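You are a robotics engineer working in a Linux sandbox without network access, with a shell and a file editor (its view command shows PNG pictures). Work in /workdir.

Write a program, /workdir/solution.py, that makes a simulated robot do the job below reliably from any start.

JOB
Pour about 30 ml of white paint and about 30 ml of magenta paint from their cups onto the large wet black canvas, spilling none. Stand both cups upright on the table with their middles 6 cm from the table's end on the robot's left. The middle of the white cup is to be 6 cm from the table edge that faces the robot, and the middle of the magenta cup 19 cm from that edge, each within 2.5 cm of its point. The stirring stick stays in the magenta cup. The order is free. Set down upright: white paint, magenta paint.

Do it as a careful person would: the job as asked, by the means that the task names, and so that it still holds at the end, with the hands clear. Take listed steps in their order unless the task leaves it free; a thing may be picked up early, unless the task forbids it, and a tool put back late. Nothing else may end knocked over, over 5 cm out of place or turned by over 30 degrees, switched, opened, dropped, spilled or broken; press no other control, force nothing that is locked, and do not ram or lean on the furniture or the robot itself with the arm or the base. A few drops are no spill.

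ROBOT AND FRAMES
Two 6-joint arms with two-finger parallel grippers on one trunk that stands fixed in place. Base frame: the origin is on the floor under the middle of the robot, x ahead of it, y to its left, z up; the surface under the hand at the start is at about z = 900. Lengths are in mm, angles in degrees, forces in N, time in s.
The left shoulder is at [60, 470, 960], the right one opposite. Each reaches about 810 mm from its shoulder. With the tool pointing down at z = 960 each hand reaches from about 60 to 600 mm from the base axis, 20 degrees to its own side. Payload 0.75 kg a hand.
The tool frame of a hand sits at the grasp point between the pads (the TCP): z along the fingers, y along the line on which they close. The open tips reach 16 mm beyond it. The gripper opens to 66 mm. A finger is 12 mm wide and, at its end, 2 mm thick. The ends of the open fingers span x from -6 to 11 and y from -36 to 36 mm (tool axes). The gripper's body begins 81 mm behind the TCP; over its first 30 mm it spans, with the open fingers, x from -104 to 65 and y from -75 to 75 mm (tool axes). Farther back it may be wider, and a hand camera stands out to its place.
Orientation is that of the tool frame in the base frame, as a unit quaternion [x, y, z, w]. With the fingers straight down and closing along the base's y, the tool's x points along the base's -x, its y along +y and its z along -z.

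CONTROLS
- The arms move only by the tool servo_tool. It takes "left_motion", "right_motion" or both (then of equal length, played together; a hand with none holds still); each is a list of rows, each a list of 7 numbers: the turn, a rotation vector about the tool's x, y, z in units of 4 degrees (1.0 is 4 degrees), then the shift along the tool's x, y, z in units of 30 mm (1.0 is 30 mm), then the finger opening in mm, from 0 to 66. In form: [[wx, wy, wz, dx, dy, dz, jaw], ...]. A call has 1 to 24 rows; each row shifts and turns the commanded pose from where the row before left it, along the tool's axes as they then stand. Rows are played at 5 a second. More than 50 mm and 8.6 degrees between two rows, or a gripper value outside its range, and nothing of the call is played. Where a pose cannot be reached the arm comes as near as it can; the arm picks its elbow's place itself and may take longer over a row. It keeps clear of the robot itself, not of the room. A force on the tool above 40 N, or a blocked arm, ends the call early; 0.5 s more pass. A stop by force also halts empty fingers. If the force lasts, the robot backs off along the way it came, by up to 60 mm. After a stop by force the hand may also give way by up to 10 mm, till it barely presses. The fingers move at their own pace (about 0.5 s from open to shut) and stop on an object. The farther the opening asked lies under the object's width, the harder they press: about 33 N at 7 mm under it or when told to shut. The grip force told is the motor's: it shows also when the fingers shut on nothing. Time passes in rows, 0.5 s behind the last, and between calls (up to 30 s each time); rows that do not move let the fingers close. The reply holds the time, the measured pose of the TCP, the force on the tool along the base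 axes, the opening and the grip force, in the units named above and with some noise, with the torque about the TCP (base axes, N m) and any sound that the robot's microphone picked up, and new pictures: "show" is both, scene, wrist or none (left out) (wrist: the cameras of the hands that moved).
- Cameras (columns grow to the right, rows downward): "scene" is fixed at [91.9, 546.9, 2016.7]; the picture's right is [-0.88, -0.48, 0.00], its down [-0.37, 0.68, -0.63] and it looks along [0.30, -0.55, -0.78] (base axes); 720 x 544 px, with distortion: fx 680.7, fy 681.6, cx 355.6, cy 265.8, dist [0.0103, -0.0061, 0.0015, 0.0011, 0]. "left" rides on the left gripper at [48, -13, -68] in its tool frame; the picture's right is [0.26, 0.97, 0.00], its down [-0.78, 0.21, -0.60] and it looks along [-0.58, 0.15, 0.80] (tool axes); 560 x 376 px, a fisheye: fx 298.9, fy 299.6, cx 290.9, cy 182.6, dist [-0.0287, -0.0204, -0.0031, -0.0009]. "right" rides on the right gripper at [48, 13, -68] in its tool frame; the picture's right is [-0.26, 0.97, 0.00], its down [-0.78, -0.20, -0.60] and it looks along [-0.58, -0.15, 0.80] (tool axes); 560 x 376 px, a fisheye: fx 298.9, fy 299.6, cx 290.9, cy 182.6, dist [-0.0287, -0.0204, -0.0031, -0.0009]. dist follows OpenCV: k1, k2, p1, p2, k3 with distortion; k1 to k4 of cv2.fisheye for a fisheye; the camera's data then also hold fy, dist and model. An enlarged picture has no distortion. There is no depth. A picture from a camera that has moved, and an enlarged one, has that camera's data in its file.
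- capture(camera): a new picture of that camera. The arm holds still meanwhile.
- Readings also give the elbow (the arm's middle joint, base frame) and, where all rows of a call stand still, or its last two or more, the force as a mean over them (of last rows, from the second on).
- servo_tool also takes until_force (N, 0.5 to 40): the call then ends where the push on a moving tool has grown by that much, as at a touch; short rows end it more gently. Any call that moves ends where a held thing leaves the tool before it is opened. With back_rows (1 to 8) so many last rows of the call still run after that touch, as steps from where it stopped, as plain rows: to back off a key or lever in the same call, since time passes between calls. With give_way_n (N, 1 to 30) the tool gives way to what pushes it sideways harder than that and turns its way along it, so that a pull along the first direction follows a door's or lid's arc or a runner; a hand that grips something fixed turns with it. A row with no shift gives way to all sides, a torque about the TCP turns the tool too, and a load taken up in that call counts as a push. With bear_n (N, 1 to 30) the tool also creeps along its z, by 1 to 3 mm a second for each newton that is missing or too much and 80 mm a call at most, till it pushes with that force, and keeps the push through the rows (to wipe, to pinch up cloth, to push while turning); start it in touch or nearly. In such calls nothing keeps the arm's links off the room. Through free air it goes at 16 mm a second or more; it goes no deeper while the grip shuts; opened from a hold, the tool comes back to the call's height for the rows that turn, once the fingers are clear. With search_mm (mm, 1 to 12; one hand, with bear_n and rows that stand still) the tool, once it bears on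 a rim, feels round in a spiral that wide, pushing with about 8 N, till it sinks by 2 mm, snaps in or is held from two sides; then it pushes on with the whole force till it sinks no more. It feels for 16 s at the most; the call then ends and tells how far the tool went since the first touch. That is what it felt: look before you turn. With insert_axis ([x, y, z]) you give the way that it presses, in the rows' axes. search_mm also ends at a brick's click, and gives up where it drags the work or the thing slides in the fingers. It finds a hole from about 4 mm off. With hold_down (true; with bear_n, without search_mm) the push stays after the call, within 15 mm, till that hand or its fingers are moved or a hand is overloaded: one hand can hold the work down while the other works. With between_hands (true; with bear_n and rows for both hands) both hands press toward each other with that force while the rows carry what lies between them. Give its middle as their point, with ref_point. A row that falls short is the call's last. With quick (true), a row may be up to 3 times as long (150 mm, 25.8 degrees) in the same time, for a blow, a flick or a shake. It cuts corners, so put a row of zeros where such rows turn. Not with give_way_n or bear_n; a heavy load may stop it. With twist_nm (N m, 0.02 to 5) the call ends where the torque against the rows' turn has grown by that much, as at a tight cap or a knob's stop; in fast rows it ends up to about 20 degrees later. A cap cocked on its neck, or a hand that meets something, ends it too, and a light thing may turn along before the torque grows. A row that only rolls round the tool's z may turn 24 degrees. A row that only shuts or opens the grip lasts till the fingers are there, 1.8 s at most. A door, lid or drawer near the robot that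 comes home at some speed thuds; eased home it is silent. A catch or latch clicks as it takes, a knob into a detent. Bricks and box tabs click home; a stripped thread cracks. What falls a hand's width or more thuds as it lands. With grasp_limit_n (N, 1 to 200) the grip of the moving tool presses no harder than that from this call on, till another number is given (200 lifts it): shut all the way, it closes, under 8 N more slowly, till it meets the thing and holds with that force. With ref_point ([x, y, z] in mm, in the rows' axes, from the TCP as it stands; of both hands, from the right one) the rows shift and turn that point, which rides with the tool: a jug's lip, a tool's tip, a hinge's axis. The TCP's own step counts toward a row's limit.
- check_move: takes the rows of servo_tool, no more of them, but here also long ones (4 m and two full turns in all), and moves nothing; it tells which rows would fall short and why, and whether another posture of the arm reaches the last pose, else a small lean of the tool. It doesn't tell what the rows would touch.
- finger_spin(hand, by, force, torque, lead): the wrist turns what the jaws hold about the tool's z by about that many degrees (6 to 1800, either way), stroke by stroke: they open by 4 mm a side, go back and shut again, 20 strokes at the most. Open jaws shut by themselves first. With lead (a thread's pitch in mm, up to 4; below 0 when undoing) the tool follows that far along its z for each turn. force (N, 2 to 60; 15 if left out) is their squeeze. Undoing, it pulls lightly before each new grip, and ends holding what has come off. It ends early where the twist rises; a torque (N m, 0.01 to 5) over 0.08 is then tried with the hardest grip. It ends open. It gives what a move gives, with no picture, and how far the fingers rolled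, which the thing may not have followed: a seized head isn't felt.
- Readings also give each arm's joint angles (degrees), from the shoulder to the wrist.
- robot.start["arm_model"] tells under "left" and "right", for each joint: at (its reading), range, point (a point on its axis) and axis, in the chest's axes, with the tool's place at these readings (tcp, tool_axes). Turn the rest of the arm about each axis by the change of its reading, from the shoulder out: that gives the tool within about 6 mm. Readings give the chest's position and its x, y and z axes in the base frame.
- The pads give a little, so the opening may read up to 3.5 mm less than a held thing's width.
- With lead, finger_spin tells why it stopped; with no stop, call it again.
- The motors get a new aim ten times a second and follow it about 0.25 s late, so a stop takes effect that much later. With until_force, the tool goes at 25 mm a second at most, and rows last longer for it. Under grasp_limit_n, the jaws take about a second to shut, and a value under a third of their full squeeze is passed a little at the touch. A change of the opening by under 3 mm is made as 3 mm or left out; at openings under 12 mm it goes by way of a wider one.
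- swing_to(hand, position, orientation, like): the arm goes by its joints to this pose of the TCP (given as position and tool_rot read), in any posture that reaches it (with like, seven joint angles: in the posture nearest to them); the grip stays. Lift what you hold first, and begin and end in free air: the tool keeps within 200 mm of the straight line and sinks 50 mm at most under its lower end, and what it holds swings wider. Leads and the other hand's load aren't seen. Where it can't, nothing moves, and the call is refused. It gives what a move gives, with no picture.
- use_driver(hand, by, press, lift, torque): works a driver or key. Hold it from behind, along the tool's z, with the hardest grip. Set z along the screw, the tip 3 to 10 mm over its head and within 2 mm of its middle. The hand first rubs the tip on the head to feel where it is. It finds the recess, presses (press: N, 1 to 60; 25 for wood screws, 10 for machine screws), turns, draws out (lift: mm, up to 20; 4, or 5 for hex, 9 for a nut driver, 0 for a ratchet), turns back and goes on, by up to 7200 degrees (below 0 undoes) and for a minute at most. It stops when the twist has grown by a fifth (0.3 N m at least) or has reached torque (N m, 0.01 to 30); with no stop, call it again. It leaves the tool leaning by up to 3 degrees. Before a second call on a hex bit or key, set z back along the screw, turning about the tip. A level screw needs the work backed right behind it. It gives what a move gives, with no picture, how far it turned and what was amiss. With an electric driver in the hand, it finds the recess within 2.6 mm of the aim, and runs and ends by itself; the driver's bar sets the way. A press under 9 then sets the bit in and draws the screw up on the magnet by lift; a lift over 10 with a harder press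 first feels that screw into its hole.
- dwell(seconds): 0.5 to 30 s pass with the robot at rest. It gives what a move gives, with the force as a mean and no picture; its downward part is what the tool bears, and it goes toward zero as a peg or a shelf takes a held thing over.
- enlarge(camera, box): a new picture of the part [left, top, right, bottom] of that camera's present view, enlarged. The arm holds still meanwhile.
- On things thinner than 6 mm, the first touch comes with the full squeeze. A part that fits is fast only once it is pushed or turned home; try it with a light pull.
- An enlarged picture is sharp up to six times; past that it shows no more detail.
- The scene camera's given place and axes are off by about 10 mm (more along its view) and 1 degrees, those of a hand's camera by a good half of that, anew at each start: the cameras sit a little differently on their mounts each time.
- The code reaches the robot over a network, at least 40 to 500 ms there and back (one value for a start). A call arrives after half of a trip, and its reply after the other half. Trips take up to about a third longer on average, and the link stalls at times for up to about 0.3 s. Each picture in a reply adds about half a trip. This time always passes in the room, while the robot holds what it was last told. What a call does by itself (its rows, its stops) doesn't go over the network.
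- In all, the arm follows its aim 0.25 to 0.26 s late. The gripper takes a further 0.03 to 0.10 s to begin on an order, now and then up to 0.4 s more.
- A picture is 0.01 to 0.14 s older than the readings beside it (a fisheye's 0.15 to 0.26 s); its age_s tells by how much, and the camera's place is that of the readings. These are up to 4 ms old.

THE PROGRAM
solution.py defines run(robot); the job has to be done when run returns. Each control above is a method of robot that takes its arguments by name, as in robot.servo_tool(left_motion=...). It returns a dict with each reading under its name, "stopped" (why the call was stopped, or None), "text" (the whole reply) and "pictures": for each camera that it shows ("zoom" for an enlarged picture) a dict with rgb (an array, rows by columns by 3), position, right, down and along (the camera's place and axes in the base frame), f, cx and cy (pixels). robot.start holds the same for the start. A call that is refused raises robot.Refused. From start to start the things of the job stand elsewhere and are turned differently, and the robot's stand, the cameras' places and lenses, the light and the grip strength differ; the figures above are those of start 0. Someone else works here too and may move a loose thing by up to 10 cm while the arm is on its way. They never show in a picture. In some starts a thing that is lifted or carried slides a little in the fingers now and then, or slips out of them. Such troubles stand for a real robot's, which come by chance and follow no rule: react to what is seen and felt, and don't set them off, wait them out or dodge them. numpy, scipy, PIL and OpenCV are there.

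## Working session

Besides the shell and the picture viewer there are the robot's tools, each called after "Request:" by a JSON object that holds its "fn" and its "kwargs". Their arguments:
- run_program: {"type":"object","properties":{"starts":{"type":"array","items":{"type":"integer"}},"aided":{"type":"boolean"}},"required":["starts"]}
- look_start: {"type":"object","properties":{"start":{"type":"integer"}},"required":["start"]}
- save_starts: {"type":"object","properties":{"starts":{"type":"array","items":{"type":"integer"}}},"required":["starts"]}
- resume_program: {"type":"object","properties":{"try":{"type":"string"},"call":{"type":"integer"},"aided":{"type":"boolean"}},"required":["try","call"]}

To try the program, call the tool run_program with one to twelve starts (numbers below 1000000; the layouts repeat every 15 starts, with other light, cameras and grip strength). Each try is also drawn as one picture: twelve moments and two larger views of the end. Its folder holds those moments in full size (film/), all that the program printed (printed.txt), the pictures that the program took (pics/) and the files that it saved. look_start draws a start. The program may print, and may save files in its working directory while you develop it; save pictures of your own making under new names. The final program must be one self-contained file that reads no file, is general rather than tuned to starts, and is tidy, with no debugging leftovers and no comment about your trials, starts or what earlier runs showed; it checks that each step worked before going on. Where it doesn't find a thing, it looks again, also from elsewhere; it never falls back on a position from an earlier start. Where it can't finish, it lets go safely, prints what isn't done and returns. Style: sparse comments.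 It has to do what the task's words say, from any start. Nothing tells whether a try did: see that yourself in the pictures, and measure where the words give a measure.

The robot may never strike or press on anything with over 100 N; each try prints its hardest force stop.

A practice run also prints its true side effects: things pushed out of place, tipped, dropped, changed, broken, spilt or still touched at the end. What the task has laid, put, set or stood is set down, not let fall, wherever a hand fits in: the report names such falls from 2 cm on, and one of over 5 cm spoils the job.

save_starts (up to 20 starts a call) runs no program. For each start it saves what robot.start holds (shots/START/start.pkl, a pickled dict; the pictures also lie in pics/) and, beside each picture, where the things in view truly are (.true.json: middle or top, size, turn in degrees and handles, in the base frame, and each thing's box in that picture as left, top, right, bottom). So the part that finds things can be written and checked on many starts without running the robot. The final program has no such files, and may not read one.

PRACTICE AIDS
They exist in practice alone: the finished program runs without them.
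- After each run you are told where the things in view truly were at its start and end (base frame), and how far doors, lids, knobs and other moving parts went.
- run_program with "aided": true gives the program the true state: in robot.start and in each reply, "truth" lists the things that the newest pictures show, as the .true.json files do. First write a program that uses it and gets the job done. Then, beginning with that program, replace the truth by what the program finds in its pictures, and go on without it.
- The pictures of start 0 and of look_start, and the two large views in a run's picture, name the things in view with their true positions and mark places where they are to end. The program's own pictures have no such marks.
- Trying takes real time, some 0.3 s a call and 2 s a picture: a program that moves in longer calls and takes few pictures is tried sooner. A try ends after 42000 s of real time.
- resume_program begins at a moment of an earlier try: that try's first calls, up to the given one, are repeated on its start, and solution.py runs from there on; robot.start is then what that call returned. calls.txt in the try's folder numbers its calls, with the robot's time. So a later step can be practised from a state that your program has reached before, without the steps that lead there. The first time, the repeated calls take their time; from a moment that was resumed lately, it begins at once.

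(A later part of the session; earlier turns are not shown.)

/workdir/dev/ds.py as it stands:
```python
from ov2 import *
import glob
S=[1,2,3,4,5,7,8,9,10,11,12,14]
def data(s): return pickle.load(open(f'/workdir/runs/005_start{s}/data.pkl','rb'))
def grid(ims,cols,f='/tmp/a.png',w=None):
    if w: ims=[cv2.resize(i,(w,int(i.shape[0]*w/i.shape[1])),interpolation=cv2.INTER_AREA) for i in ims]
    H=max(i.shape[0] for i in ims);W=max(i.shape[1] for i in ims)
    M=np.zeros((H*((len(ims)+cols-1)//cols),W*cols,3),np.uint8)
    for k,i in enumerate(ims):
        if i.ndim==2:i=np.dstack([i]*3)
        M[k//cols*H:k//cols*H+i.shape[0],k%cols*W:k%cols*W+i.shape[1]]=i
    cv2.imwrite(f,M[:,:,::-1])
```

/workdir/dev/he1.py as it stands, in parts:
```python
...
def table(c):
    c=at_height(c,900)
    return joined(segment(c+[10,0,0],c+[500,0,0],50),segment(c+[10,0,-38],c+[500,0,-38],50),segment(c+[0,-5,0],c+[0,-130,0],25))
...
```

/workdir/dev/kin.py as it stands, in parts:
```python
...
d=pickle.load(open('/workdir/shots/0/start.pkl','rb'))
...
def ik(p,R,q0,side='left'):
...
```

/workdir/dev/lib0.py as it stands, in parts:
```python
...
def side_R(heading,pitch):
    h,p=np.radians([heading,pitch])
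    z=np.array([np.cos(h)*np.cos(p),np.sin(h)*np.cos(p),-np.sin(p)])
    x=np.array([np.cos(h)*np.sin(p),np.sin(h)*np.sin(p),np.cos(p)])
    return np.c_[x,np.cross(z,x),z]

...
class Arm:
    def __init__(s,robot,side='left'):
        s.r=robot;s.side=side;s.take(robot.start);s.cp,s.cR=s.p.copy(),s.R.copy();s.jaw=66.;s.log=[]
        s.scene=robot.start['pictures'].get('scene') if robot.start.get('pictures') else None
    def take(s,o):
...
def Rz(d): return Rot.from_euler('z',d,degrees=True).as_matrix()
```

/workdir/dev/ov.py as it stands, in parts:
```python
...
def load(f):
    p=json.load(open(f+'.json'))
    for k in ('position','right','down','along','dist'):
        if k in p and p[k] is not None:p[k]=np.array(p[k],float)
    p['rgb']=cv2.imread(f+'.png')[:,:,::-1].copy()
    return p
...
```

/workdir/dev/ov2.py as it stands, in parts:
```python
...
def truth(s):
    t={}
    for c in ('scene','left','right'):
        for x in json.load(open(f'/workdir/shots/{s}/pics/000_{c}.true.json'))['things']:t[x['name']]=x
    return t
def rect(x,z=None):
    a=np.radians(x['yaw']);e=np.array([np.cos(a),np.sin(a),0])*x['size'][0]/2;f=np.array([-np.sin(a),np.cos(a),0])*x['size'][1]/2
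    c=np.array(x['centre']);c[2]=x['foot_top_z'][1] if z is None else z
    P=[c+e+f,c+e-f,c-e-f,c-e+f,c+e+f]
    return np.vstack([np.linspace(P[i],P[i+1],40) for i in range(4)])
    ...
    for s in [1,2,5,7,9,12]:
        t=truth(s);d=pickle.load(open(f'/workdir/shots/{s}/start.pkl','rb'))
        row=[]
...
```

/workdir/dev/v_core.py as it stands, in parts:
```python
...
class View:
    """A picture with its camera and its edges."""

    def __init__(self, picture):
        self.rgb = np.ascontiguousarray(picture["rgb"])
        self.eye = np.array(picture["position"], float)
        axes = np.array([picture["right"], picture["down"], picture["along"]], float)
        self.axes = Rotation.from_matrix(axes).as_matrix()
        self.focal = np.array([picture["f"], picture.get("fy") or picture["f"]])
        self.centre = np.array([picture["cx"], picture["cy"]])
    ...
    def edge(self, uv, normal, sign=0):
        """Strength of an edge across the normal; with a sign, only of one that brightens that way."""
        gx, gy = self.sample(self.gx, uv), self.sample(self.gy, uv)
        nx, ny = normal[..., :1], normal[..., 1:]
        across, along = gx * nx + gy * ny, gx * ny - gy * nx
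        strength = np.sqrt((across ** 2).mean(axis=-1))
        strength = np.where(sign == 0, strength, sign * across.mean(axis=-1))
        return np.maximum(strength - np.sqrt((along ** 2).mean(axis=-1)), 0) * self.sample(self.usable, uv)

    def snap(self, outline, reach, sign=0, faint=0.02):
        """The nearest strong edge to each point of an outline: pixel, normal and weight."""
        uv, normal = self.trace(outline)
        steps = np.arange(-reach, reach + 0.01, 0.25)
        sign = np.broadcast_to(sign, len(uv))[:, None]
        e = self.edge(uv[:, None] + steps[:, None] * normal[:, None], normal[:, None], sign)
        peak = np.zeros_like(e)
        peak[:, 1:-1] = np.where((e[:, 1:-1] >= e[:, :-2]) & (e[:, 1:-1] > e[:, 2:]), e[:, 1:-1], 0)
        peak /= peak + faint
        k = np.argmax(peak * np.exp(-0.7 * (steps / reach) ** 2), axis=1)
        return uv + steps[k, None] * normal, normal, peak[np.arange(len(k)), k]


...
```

View /tmp/a.png

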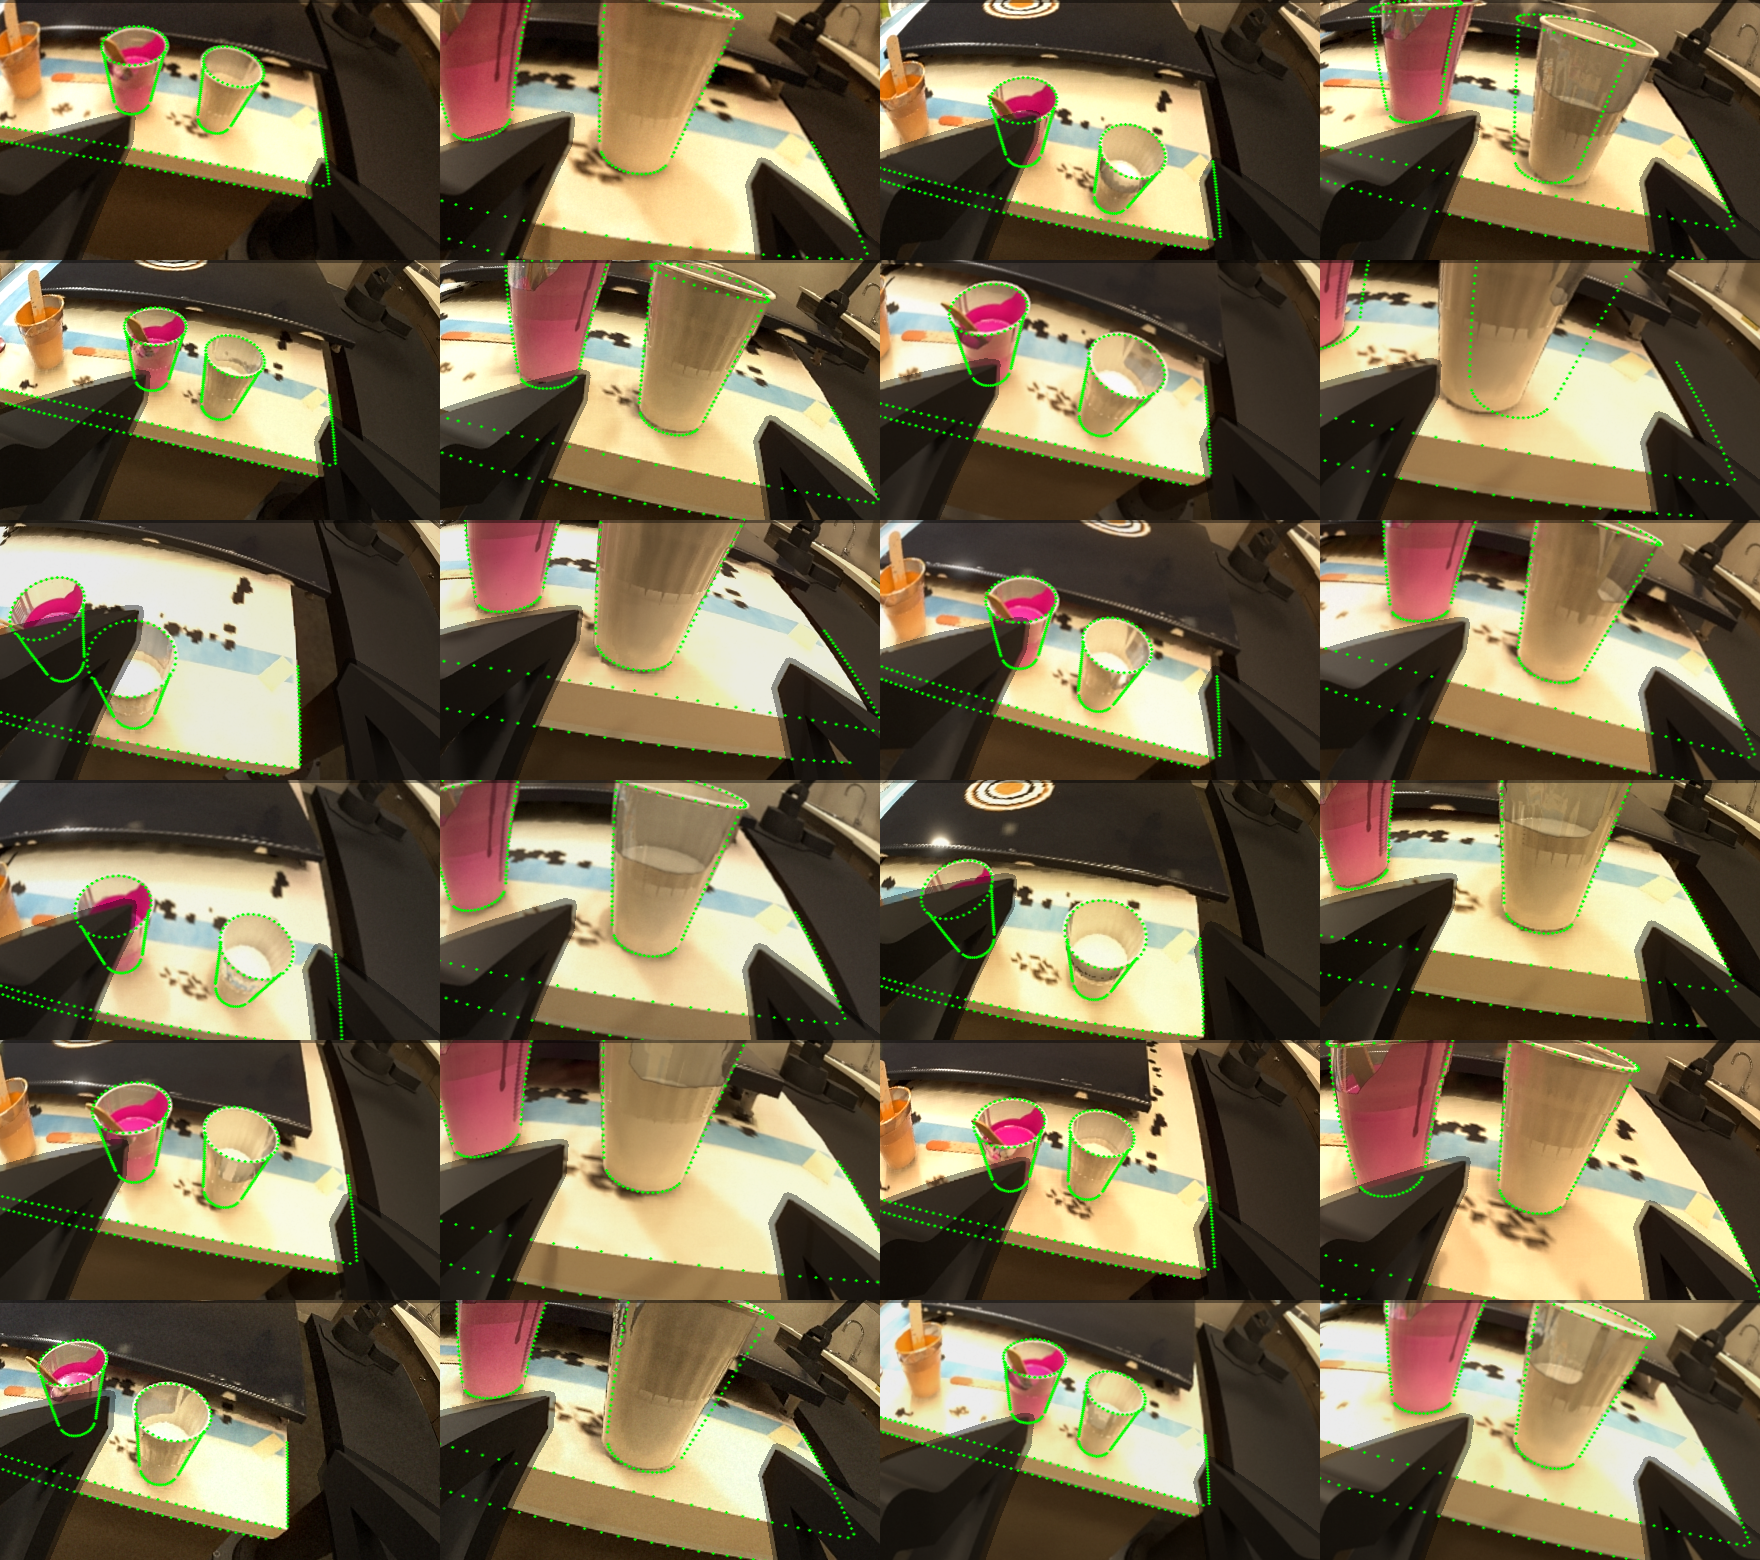

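```bash
cd /workdir/dev; cat > an9.py <<'E'
from ds import *
import re
for s in (1,2,7,9,10):
    D=pickle.load(open(f'/workdir/runs/009_start{s}/data.pkl','rb'));txt=open(f'/workdir/runs/009_start{s}/printed.txt').read().split('\n')
    ups=[i for i,l in enumerate(txt) if l.startswith('up')]
    for k,i in zip('wm',ups):
        p=np.array(re.search(r'p \[(.*?)\]',txt[i]).group(1).split(),float);c=eval(txt[i+1]);L=D[k+'pour'];R0=L[0]['R0']
        o=R0.T@(c['centre']-p)
        print(s,k,'offset',o,'drift (base) at 0deg',L[-1]['cup']['centre']-(L[-1]['p']+L[-1]['R']@o),'at pour',L[-3]['cup']['centre']-(L[-3]['p']+L[-3]['R']@o))
E
python3 an9.py
cat > reach.py <<'E'
from kin import *
import lib0
np.set_printoptions(precision=0,suppress=True,linewidth=200)
m=d['arm_model']['left'];print(m['range'])
def pose(lip,h,pitch,th,z=1075):
    R0=lib0.side_R(h,pitch);hd=lib0.Rz(h)[:,0];dd=np.cross(hd,[0,0,1]);T=Rot.from_rotvec(hd*np.radians(th)).as_matrix()
    p=np.array([*lip,0])-T@(dd*35+[0,0,46]-hd*4);p[2]=z;return p,T@R0
for lip in [(370,-140),(470,-140),(500,-110),(530,-110),(590,-70),(450,0),(560,0)]:
    rad=np.degrees(np.arctan2(lip[1]-470,lip[0]-60));print(lip,'dist',round(np.hypot(lip[0]-60,lip[1]-470)),'radial',round(rad))
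    for dh in(-30,-20,-10,0,15,30):
        q=[30,30,0,80,80 if dh<=0 else -60,30,90 if dh<=0 else -130];out=[]
        for th in(0,25,50,75):
            q,e=ik(*pose(lip,rad+dh,15,th),q);out.append(f'{q[[3,4,5,6]]}'+('' if e<1 else f'!{e:.0f}'))
        print('   ',dh,' '.join(out))
E
python3 reach.py
```

```text
1 w offset [-1.2  4.3  2.9] drift (base) at 0deg [-2.4 -1.4  4. ] at pour [-1.  -3.  13.9]
1 m offset [-0.3  4.8  6.5] drift (base) at 0deg [-0.8  0.1  3.9] at pour [-5.  -4.2  8.1]
2 w offset [ 5.5 -5.9  9. ] drift (base) at 0deg [ 1.4  0.1 -4.3] at pour [15.9  6.7 -4.6]
2 m offset [ 9.1 -6.1  8.2] drift (base) at 0deg [ 0.5 -0.7 -4. ] at pour [14.8  6.1 -3.1]
7 w offset [ 4.4 -4.8 -2.6] drift (base) at 0deg [ 0.3  0.5 -3.7] at pour [ 3.6  2.8 -8.6]
7 m offset [ 5.2 -4.4 -1.7] drift (base) at 0deg [ 1.1  0.3 -1.6] at pour [ 5.9  3.5 -5.5]
9 w offset [5.6 3.8 3.5] drift (base) at 0deg [-1.5 -0.1  0.2] at pour [-12.   -4.1  -3.5]
9 m offset [8.1 3.5 3.4] drift (base) at 0deg [-1.8  0.7  1.1] at pour [-8.4 -1.7 -2.3]
10 w offset [ 2.6  6.  16.9] drift (base) at 0deg [-2.5 -0.4  2.4] at pour [-19.2  -8.1  -1. ]
10 m offset [ 8.4  6.8 13.1] drift (base) at 0deg [-1.5 -1.1  5.5] at pour [-15.7  -6.9   4.2]
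[[-175.0, 175.0], [-104.0, 70.0], [0.0, 0.0], [2.0, 178.0], [-175.0, 175.0], [-105.0, 126.0], [-175.0, 175.0]]
(370, -140) dist 684 radial -63
    -30 [ 47.  70.  45. 104.] [50. 71. 37. 77.] [56. 83. 30. 41.] [ 62. 106.  27.  -5.]
    -20 [ 59.  72.  31. 102.] [61. 75. 24. 75.] [65. 94. 17. 32.] [ 70. 131.  17. -29.]
    -10 [ 67.  72.  18. 104.] [68. 76. 11. 76.] [ 71. 136.   6.  -7.] [ 74. 175.  14. -71.]!4
    0 [ 72.  52.   5. 127.] [ 72. 104.  -3.  51.] [ 74.  60. -11.  71.] [ 76.  45. -20.  62.]
    15 [ 73. -79.  16. -97.] [  73.  -86.   23. -114.] [  73.  -96.   30. -128.] [  73. -107.   36. -142.]
    30 [ 68. -79.  37. -93.] [  67.  -81.   43. -115.] [  66.  -87.   49. -134.] [  64.  -95.   55. -152.]
(470, -140) dist 735 radial -56
    -30 [ 11.  56.  48. 124.]!15 [ 11.  52.  43. 102.]!11 [11. 52. 37. 78.]!3 [33. 78. 26. 26.]
    -20 [ 25.  51.  38. 127.] [ 30.  49.  30. 104.] [39. 58. 20. 70.] [47. 95. 12.  9.]
    -10 [ 43.  46.  23. 132.] [ 45.  37.  16. 116.] [49. 33.  7. 96.] [53.  9. -4. 96.]
    0 [ 50.  16.  13. 163.] [ 51. -18.  11. 173.] [ 50. -45.  11. 175.]!8 [ 48. -70.  14. 175.]!18
    15 [  52.  -54.   20. -124.] [  51.  -66.   25. -136.] [  52.  -80.   30. -147.] [  52.  -94.   34. -158.]
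    30 [  44.  -65.   39. -110.] [  42.  -70.   45. -130.] [  40.  -77.   50. -149.] [  37.  -85.   54. -168.]
(500, -110) dist 728 radial -53
    -30 [ 11.  56.  50. 125.]!10 [ 11.  52.  44. 103.]!6 [23. 59. 34. 69.] [39. 84. 25. 20.]
    -20 [ 33.  55.  36. 122.] [37. 54. 28. 98.] [44. 64. 19. 63.] [ 51. 103.  13.   0.]
    -10 [ 47.  50.  22. 128.] [ 49.  41.  15. 111.] [52. 43.  5. 85.] [57.  6. -6. 98.]
    0 [ 53.  18.  11. 161.] [ 54. -20.   9. 175.] [ 53. -45.  10. 175.]!11 [ 51. -70.  13. 175.]!21
    15 [  55.  -57.   19. -120.] [  55.  -69.   25. -133.] [  55.  -83.   30. -144.] [  55.  -97.   34. -155.]
    30 [  48.  -68.   39. -107.] [  47.  -72.   45. -128.] [  45.  -79.   50. -146.] [  42.  -87.   54. -165.]
(530, -110) dist 747 radial -51
    -30 [ 11.  56.  46. 124.]!24 [ 11.  52.  41. 102.]!21 [11. 52. 35. 78.]!12 [11. 59. 29. 48.]
    -20 [ 11.  45.  41. 135.]!5 [ 11.  39.  36. 116.]!2 [28. 47. 23. 82.] [39. 78. 13. 26.]
    -10 [ 34.  40.  26. 139.] [ 36.  30.  19. 123.] [ 41.  21.  10. 107.] [47. 30. -2. 75.]
    0 [ 43.  13.  16. 167.] [ 44. -14.  14. 169.] [ 45. -45.  12. 175.]!4 [ 43. -70.  14. 175.]!13
    15 [  45.  -47.   22. -130.] [  45.  -60.   27. -143.] [  45.  -75.   30. -153.] [  45.  -90.   34. -163.]
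    30 [  35.  -61.   41. -115.] [  33.  -66.   47. -136.] [  30.  -74.   51. -155.] [  25.  -81.   54. -175.]
(590, -70) dist 757 radial -46
    -30 [ 11.  56.  45. 124.]!32 [ 11.  52.  39. 102.]!29 [11. 52. 33. 78.]!21 [11. 59. 28. 47.]!9
    -20 [ 11.  45.  40. 135.]!13 [ 11.  39.  34. 116.]!10 [11. 35. 28. 94.]!3 [29. 60. 14. 44.]
    -10 [ 20.  32.  31. 147.] [ 25.  24.  24. 130.] [ 33.  15.  13. 114.] [ 40. -24.   2. 128.]
    0 [ 35.  10.  20. 169.] [ 37. -12.  17. 166.] [ 40. -45.  14. 174.] [ 39. -70.  15. 175.]!8
    15 [  38.  -42.   24. -136.] [  38.  -55.   28. -149.] [  38.  -70.   31. -159.] [  38.  -85.   34. -169.]
    30 [  23.  -56.   44. -123.] [  19.  -61.   50. -144.] [  11.  -67.   54. -166.]!1 [  23.  -82.   53. -175.]!7
(450, 0) dist 611 radial -50
    -30 [77. 83. 44. 85.] [79. 88. 37. 57.] [ 83. 102.  32.  19.] [ 87. 121.  33. -23.]
    -20 [85. 89. 31. 82.] [86. 97. 25. 50.] [ 89. 119.  22.   4.] [ 93. 145.  25. -44.]
    -10 [ 90. 100.  19.  74.] [ 91. 119.  13.  32.] [ 94. 158.  14. -31.] [ 96. 175.  22. -71.]!3
    0 [ 94. 139.   7.  39.] [ 94. 175.   7. -21.]!7 [ 96. 175.  13. -45.]!23 [ 98. 175.  22. -70.]!36
    15 [  95. -107.   17.  -68.] [  95. -105.   24.  -94.] [  95. -110.   32. -112.] [  96. -117.   41. -129.]
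    30 [ 91. -91.  37. -78.] [  90.  -91.   44. -101.] [  90.  -95.   51. -121.] [  89. -101.   57. -140.]
(560, 0) dist 686 radial -43
    -30 [ 46.  69.  45. 105.] [49. 71. 37. 78.] [55. 82. 30. 42.] [ 61. 105.  27.  -4.]
    -20 [ 58.  71.  31. 103.] [60. 74. 24. 76.] [64. 93. 17. 33.] [ 69. 130.  17. -28.]
    -10 [ 66.  71.  18. 105.] [68. 74. 11. 78.] [ 70. 134.   6.  -5.] [ 74. 175.  13. -71.]!4
    0 [ 71.  49.   5. 130.] [ 72. 109.  -3.  46.] [ 73.  62. -11.  69.] [ 75.  46. -20.  61.]
    15 [ 72. -78.  17. -98.] [  72.  -85.   23. -115.] [  72.  -96.   30. -129.] [  73. -107.   36. -142.]
    30 [ 67. -78.  37. -93.] [  66.  -81.   43. -115.] [  65.  -87.   49. -134.] [  63.  -94.   54. -153.]
```

```bash
cd /workdir/dev; cat > an9.py <<'E'
from ds import *
ims=[]
for s in range(15):
    p=pickle.load(open(f'/workdir/shots/{s}/start.pkl','rb'))['pictures']['scene']
    im=p['rgb'].copy();cv2.putText(im,f"{s} {np.round(p['position']).astype(int).tolist()}",(5,25),0,.8,(0,255,0),2);ims.append(im)
grid(ims,4,w=495)
E
python3 an9.py
```

```text
(no output)
```

View /tmp/a.png

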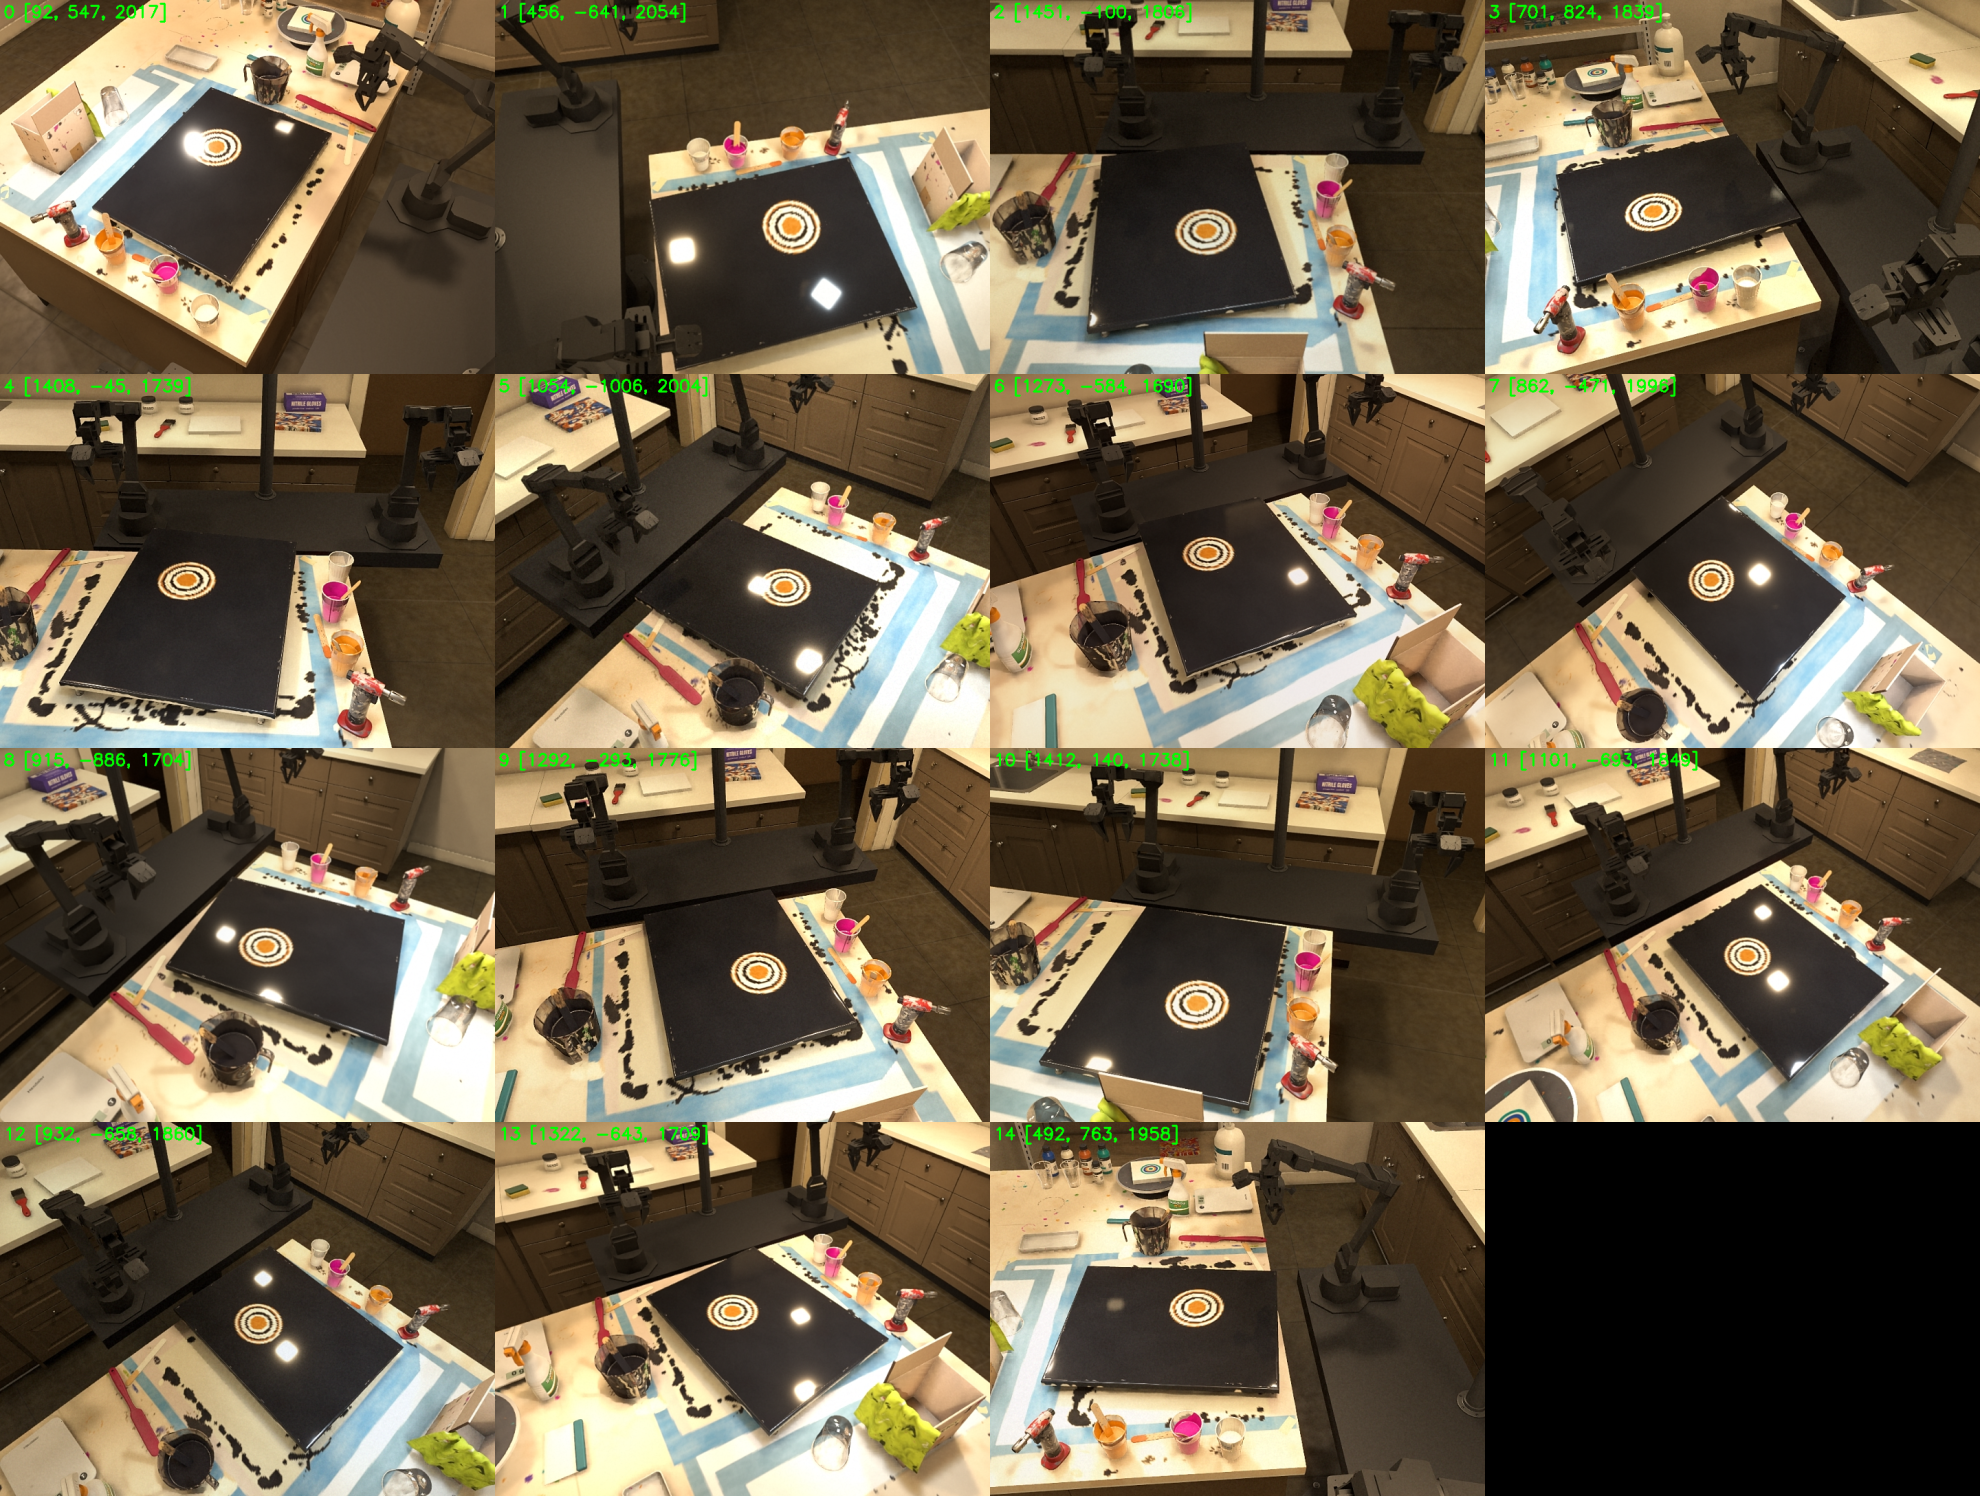

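```bash
cd /workdir/dev; mkdir -p src; cat > src/a_core.py <<'E'
"""Pours 30 ml of white and of magenta paint on the canvas and stands the cups at the table's left end.

The left hand carries the cups; the right hand's camera watches the paint land. Lengths are in mm.
"""
import copy
import itertools
from collections import namedtuple

import cv2
import numpy as np
from scipy.optimize import brentq, least_squares
from scipy.spatial.transform import Rotation

UP = np.array([0.0, 0.0, 1.0])
TABLE_Z, TABLE_THICK = 900.0, 38.0
CANVAS_SIZE, CANVAS_Z, CANVAS_THICK = np.array([610.0, 466.0]), 950.0, 20.0

# Radii of the foot, the wall's top and the rim; height; top of what stands in it.
Shape = namedtuple("Shape", "foot top rim height tall")
SHAPES = {"white": Shape(22.2, 31.9, 33.0, 96.0, 96.0),
          "magenta": Shape(23.5, 35.0, 36.0, 94.0, 140.0),
          "other": Shape(23.0, 34.0, 35.0, 96.0, 145.0)}
# From the table's near left corner.
GOALS = {"white": np.array([60.0, -60.0, 0.0]), "magenta": np.array([190.0, -60.0, 0.0])}
AMOUNT_ML = 30.0


class Trouble(Exception):
    pass


# ---------------------------------------------------------------- geometry

def turn(axis, degrees=1.0):
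    return Rotation.from_rotvec(np.radians(degrees) * np.asarray(axis, float)).as_matrix()


def turn_vector(rotation):
    return np.degrees(Rotation.from_matrix(rotation).as_rotvec())


def level_way(degrees):
    a = np.radians(degrees)
    return np.stack([np.cos(a), np.sin(a), np.zeros_like(a)], axis=-1)


def bearing(vector):
    return np.degrees(np.arctan2(vector[..., 1], vector[..., 0]))


def at_height(xy, z):
    return np.array([xy[0], xy[1], z], float)


def apart(a, b):
    return np.linalg.norm((np.asarray(a) - b)[..., :2], axis=-1)


def lattice(*ranges):
    return np.stack(np.meshgrid(*ranges, indexing="ij"), axis=-1).reshape(-1, len(ranges)).astype(float)


def spread(half, step):
    return np.arange(-half, half + step / 2, step)


# An outline is a pair of arrays: points and their tangents.

def segment(a, b, n):
    a, b = np.asarray(a, float)[..., None, :], np.asarray(b, float)[..., None, :]
    points = a + (b - a) * np.linspace(0, 1, n)[:, None]
    return points, np.broadcast_to((b - a) / np.linalg.norm(b - a, axis=-1, keepdims=True), points.shape)


def arc(centre, radius, degrees):
    out = level_way(degrees)
    points = centre[..., None, :] + radius * out
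    return points, np.broadcast_to(np.cross(UP, out), points.shape)


def joined(*outlines):
    return tuple(np.concatenate(part, axis=-2) for part in zip(*outlines))


def placed(outline, rotation, position):
    return outline[0] @ rotation.T + np.asarray(position)[..., None, :], outline[1] @ rotation.T


# ---------------------------------------------------------------- pictures

class View:
    """A picture with its camera and its edges."""

    def __init__(self, picture):
        self.eye = np.array(picture["position"], float)
        self.axes = Rotation.from_matrix([picture["right"], picture["down"], picture["along"]]).as_matrix()
        self.focal = np.array([picture["f"], picture.get("fy") or picture["f"]])
        self.centre = np.array([picture["cx"], picture["cy"]])
        self.fisheye = picture.get("model") == "fisheye"
        self.dist = np.zeros(5) if picture.get("dist") is None else np.array(picture["dist"], float)
        self.rgb = cv2.GaussianBlur(np.asarray(picture["rgb"], np.float32), (0, 0), 1.0)
        self.colour = self.rgb / max(float(np.percentile(self.rgb.mean(axis=2), 95)), 1.0)
        log = np.log(self.colour + 0.15)
        self.gx, self.gy = cv2.Scharr(log, -1, 1, 0) / 32, cv2.Scharr(log, -1, 0, 1) / 32
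        self.usable = np.zeros(self.rgb.shape[:2], np.float32)
        self.usable[3:-3, 3:-3] = 1

    def moved(self, rotation=np.eye(3), about=0.0, shift=0.0):
        other = copy.copy(self)
        other.eye = about + rotation @ (self.eye - about) + shift
        other.axes = self.axes @ rotation.T
        return other

    def blurred(self, pixels):
        other = copy.copy(self)
        other.gx, other.gy = (cv2.GaussianBlur(g, (0, 0), pixels) * pixels for g in (self.gx, self.gy))
        return other

    def project(self, points):
        c = (np.asarray(points, float) - self.eye) @ self.axes.T
        d = self.dist
        if self.fisheye:
            r = np.hypot(c[..., 0], c[..., 1]) + 1e-9
            t = np.minimum(np.arctan2(r, c[..., 2]), 1.3)
            t2 = t * t
            xy = c[..., :2] * (t * (1 + t2 * (d[0] + t2 * (d[1] + t2 * (d[2] + t2 * d[3])))) / r)[..., None]
        else:
            x, y = (np.clip(c[..., i] / np.maximum(c[..., 2], 1), -1.5, 1.5) for i in (0, 1))
            r2 = x * x + y * y
            k = 1 + r2 * (d[0] + r2 * (d[1] + r2 * d[4]))
            xy = np.stack([x * k + 2 * d[2] * x * y + d[3] * (r2 + 2 * x * x),
                           y * k + 2 * d[3] * x * y + d[2] * (r2 + 2 * y * y)], axis=-1)
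        return xy * self.focal + self.centre

    def trace(self, outline):
        """Pixels of an outline, and unit normals that point to its left."""
        uv = self.project(outline[0])
        t = self.project(outline[0] + 0.2 * outline[1]) - uv
        t /= np.linalg.norm(t, axis=-1, keepdims=True) + 1e-12
        return uv, np.stack([t[..., 1], -t[..., 0]], axis=-1)

    @staticmethod
    def sample(image, uv):
        n = uv.size // 2
        maps = np.zeros((-(-n // 1024) * 1024, 2), np.float32)
        maps[:n] = uv.reshape(-1, 2)
        got = cv2.remap(image, maps.reshape(-1, 1024, 2), None, cv2.INTER_LINEAR)
        return got.reshape(len(maps), -1)[:n].reshape(uv.shape[:-1] + image.shape[2:])

    def from_above(self, image, middle, half, step):
        """The level plane through a point as a map indexed by x and y, and the places of its cells."""
        cells = spread(half, step)
        places = (middle + lattice(cells, cells, [0])).reshape(len(cells), len(cells), 3)
        return self.sample(image, self.project(places)), places

    def edge(self, uv, normal, sign):
        """Strength of an edge across the normal; with a sign, only of one that brightens that way."""
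        gx, gy = self.sample(self.gx, uv), self.sample(self.gy, uv)
        nx, ny = normal[..., :1], normal[..., 1:]
        across, along = gx * nx + gy * ny, gx * ny - gy * nx
        strength = sign * across.mean(axis=-1) if sign else np.sqrt((across ** 2).mean(axis=-1))
        return np.maximum(strength - np.sqrt((along ** 2).mean(axis=-1)), 0) * self.sample(self.usable, uv)

    def match(self, outline, sign=0, faint=0.03, least_seen=0.7):
        """How much of an outline lies on edges, from 0 to 1."""
        uv, normal = self.trace(outline)
        strength = self.edge(uv, normal, sign)
        seen = self.sample(self.usable, uv).mean(axis=-1)
        return (strength / (strength + faint)).mean(axis=-1) / np.maximum(seen, least_seen)

    def snap(self, outline, reach, sign):
        """The nearest strong edge to each point of an outline: pixel, normal and weight."""
        uv, normal = self.trace(outline)
        steps = spread(reach, 0.25)
        e = self.edge(uv[:, None] + steps[:, None] * normal[:, None], normal[:, None], sign)
        peak = np.zeros_like(e)
        peak[:, 1:-1] = np.where((e[:, 1:-1] >= e[:, :-2]) & (e[:, 1:-1] > e[:, 2:]), e[:, 1:-1], 0)
        peak /= peak + 0.02
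        k = np.argmax(peak * np.exp(-0.7 * (steps / reach) ** 2), axis=1)
        return uv + steps[k, None] * normal, normal, peak[np.arange(len(k)), k]


def align(model, start, scatter, reaches, mean=0.0):
    """Fits parameters, known to about scatter, so that each (view, outline, sign) of model(p) lies on edges."""
    p = np.array(start, float)
    for reach in reaches:
        marks = [view.snap(outline, reach, sign) for view, outline, sign in model(p)]
        soft = max(1.0, reach / 3)

        def misses(q):
            return np.concatenate([((view.project(outline[0]) - uv) * normal).sum(axis=1)
                                   for (view, outline, _), (uv, normal, _) in zip(model(q), marks)])

        for _ in range(2):
            weights = np.concatenate([m[2] for m in marks]) / np.sqrt(soft ** 2 + misses(p) ** 2) / 2
            p = least_squares(lambda q: np.r_[misses(q) * weights, (q - mean) / scatter],
                              p, method="lm", max_nfev=4 * (len(p) + 1)).x
    return p


E
cat > src/b_scene.py <<'E'
# ---------------------------------------------------------------- table and canvas

def table_edges(eye, corner, length=450.0):
    """The table's left end and its near edge, each with the underside's edge if that shows."""
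    sides = [([length, 0, 0], [8, 0, 0], 40, eye[1] > corner[1]), ([0, -6, 0], [0, -125, 0], 24, eye[0] < corner[0])]
    edges = []
    for a, b, n, side_shows in sides:
        top = segment(a, b, n)
        edges.append(joined(top, placed(top, np.eye(3), -TABLE_THICK * UP)) if side_shows else top)
    return edges


def find_corner(view):
    """The table's near left corner in the scene picture, and the view turned square with the table."""
    coarse = view.blurred(2.0)
    best = (0.0, None)
    for x, y in lattice(np.arange(200, 451, 50), np.arange(75, 426, 50)):
        places = lattice(x + spread(24, 6), y + spread(24, 6), [TABLE_Z])
        for yaw in (-2, 0, 2):
            score = np.prod([coarse.match(placed(edge, turn(UP, yaw), places), 1, 0.15)
                             for edge in table_edges(view.eye, (x, y))], axis=0)
            if score.max() > best[0]:
                best = (score.max(), [*places[score.argmax(), :2], yaw])
    if best[1] is None:
        return None
    edges = table_edges(view.eye, best[1], 600.0)

    def model(p):
        return [(view, placed(edge, turn(UP, p[2]), at_height(p, TABLE_Z)), 1) for edge in edges]

    p = align(model, best[1], [50, 50, 1.5], [5, 3, 2], [*best[1][:2], 0])
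    if min(view.match(outline, 1) for _, outline, _ in model(p)) < 0.35:
        return None
    corner = at_height(p, TABLE_Z)
    return corner, view.moved(turn(UP, -p[2]), corner)


class Canvas:
    """The canvas's top: its middle, its turn, and how far its near end hangs down."""

    def __init__(self, x, y, yaw, droop=0.0):
        self.middle = np.array([x, y, CANVAS_Z - droop / 2])
        self.axes = turn([0, 1, 0], -np.degrees(droop / CANVAS_SIZE[0])) @ turn(UP, yaw)

    def margin(self, points):
        flat = (np.asarray(points)[..., :2] - self.middle[:2]) @ self.axes[:2, :2]
        return (CANVAS_SIZE / 2 - np.abs(flat)).min(axis=-1)

    def height(self, point):
        return self.middle[2] - (point - self.middle)[:2] @ self.axes[:2, 2]

    def silhouette(self, eye):
        corners = np.array([[1, 1], [-1, 1], [-1, -1], [1, -1], [1, 1]]) * CANVAS_SIZE / 2
        eye = (eye - self.middle) @ self.axes
        sides = []
        for a, b in zip(corners, corners[1:]):
            out = (a + b) / 2
            z = -CANVAS_THICK if eye[:2] @ out > out @ out else 0.0
            sides.append(segment(at_height(a + 0.04 * (b - a), z), at_height(b + 0.04 * (a - b), z), 40))
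        return placed(joined(*sides), self.axes, self.middle)


def find_canvas(view, corner):
    """Looks for a dark rectangle of the canvas's size on the bright table."""
    step, band = 6.0, 40.0
    dark = (view.colour.mean(axis=2) < 0.3).astype(np.float32) - 0.5
    chart, places = view.from_above(dark * view.usable, at_height(corner + [350, -480, 0], CANVAS_Z - 10), 780, step)
    cells = spread(420, step)
    around = lattice(cells, cells, [0]) + CANVAS_Z * UP
    best = (-np.inf, None)
    for yaw in np.arange(-45, 135, 3):
        margin = Canvas(0, 0, yaw).margin(around).reshape(len(cells), -1)
        pattern = np.select([margin > band, margin > 0, margin > -band], [0.3, 1.0, -1.0]).astype(np.float32)
        score = cv2.matchTemplate(chart, pattern, cv2.TM_CCORR)
        i, j = np.array(np.unravel_index(score.argmax(), score.shape)) + len(cells) // 2
        if score.max() > best[0]:
            best = (score.max(), [*places[i, j, :2], yaw])

    def model(p):
        return [(view, Canvas(*p[:4]).silhouette(view.eye + p[4] * UP), -1)] if False else \
            [(view.moved(shift=p[4] * view.axes[2]), Canvas(*p[:4]).silhouette(view.eye), -1)]

    fits = [align(model, [*best[1], droop, 0], [60, 60, 10, 3, 15], [14, 9, 5, 3, 2], [*best[1], droop, 0])
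            for droop in (0, 35)]
    scores = [seen.match(outline, sign) for p in fits for seen, outline, sign in model(p)]
    find_canvas.last = (fits, scores)
    return Canvas(*fits[np.argmax(scores)][:4]) if max(scores) > 0.3 else None


E
cat > t_scene.py <<'E'
import sys,time;from ds import *
exec(open('src/a_core.py').read()+open('src/b_scene.py').read())
ims=[]
for s in range(20):
    p=pickle.load(open(f'/workdir/shots/{s}/start.pkl','rb'))['pictures']['scene'];T=truth(s);tb=T['island top']['centre'];c0=np.array([tb[0]-591,tb[1]+729,900])
    t=time.time();v=View(p);c,v=find_corner(v);t1=time.time();cv=find_canvas(v,c);t2=time.time()
    R=rect(T['large wet canvas'])[[0,40,80,120]];nl=R[np.argmax(-R[:,0]+R[:,1])]-c0
    C=np.array([[1,1,0],[-1,1,0],[-1,-1,0],[1,-1,0]])*[305,233,0]@cv.axes.T+cv.middle;e=C[np.argmax(-C[:,0]+C[:,1])]-c-nl
    f,sc=find_canvas.last
    print(s,'corner err',(c-c0)[:2],'near-left err',e[:2],f[0][3:],f[1][3:],np.round(sc,2).tolist(),T['large wet canvas']['tilt'],f'{t1-t:.1f} {t2-t1:.1f}s')
    im=p['rgb'].copy()
    for o in [placed(e,np.eye(3),c) for e in table_edges(v.eye,c)]+[cv.silhouette(v.eye)]:
        for u in v.project(o[0]):cv2.circle(im,(int(u[0]*16),int(u[1]*16)),24,(0,255,0),-1,cv2.LINE_AA,4)
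    ims.append(im)
grid(ims[:12],4,w=495)
E
python3 t_scene.py
```

```text
0 corner err [-25.7 -11.6] near-left err [-0.6  1. ] [ -2.4 -23.7] [34.2 -9.4] [0.83, 0.66] 0 0.4 0.3s
1 corner err [-4.6 15.8] near-left err [ 6.4 -4. ] [ 1.5 14.4] [33.9 23.4] [0.75, 0.7] 0 0.2 0.3s
2 corner err [-10.3  -9. ] near-left err [15.4 -2.4] [-0.6 -2.6] [33.1 15.2] [0.59, 0.56] 0 0.2 0.3s
3 corner err [ 4.8 10.7] near-left err [-13.3  22.5] [  1.6 -14.4] [33.3  6. ] [0.6, 0.54] 0 0.3 0.3s
4 corner err [21. -0.] near-left err [-11.    3.9] [  1.2 -10.8] [33.3 11.7] [0.58, 0.55] 0 0.2 0.3s
5 corner err [-23.1  16.8] near-left err [-16.1 -16.9] [  1.2 -19.4] [31.5 31.5] [0.64, 0.67] 4 0.2 0.3s
6 corner err [-51.   31.5] near-left err [ 19.4 -14. ] [-2.6 -0.2] [34.5 11.7] [0.77, 0.55] 0 0.2 0.3s
7 corner err [-8.8 12.4] near-left err [ 5.2 -3.5] [-0.1 -2.3] [34.1  3.9] [0.55, 0.54] 0 0.2 0.3s
8 corner err [-0.9 43. ] near-left err [ 16.2 -16.2] [-0.7 -7.9] [32.9 27.7] [0.77, 0.66] 0 0.2 0.3s
9 corner err [ 30.7 -17.8] near-left err [10.9 12.1] [  1.1 -22.5] [ 35.9 -17. ] [0.5, 0.44] 3 0.2 0.3s
10 corner err [5.7 1.2] near-left err [-18.2  -0.7] [ -1.9 -10.6] [29.8 19.8] [0.77, 0.71] 0 0.2 0.3s
11 corner err [ 16.  -23.5] near-left err [ 0.6 10. ] [ -0.2 -32.5] [33.3 15.7] [0.81, 0.71] 0 0.2 0.3s
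12 corner err [-13.9   6.9] near-left err [15.  -7.5] [-1.3 -2. ] [34.3 13.6] [0.61, 0.57] 0 0.2 0.3s
13 corner err [8.1 3.8] near-left err [ 5.3 -2.7] [  1.5 -23.6] [31.4 20.9] [0.79, 0.65] 0 0.2 0.3s
14 corner err [0.3 6.3] near-left err [ 2.  26.5] [ -1.4 -37.8] [ 35.1 -33.1] [0.75, 0.66] 0 0.3 0.3s
15 corner err [20.4  5.8] near-left err [-11.5  13.7] [  1.2 -22.9] [34.2 -0.4] [0.6, 0.63] 0 0.2 0.3s
16 corner err [-27.5  22.4] near-left err [-5.4 15. ] [-0.4 -5.7] [33.5  7.6] [0.58, 0.47] 0 0.3 0.3s
17 corner err [ 8.7 -3.8] near-left err [ 4.2 -2.1] [ 3.1 -2.3] [33.8  6.2] [0.79, 0.73] 0 0.4 0.3s
18 corner err [-7.2  5.9] near-left err [-14.6  10.3] [ 0.9 10.1] [32.3 30.5] [0.6, 0.5] 0 0.3 0.3s
19 corner err [-15.2  -3.6] near-left err [-6.8  6.5] [ -2.7 -24.7] [34.4  4.3] [0.68, 0.46] 0 0.4 0.3s
```

```bash
cd /workdir/dev; cat >> t_scene.py <<'E'
grid([ims[i] for i in (2,3,6,8,10,14)],3)
E
python3 t_scene.py >/dev/null
```

```text
(no output)
```

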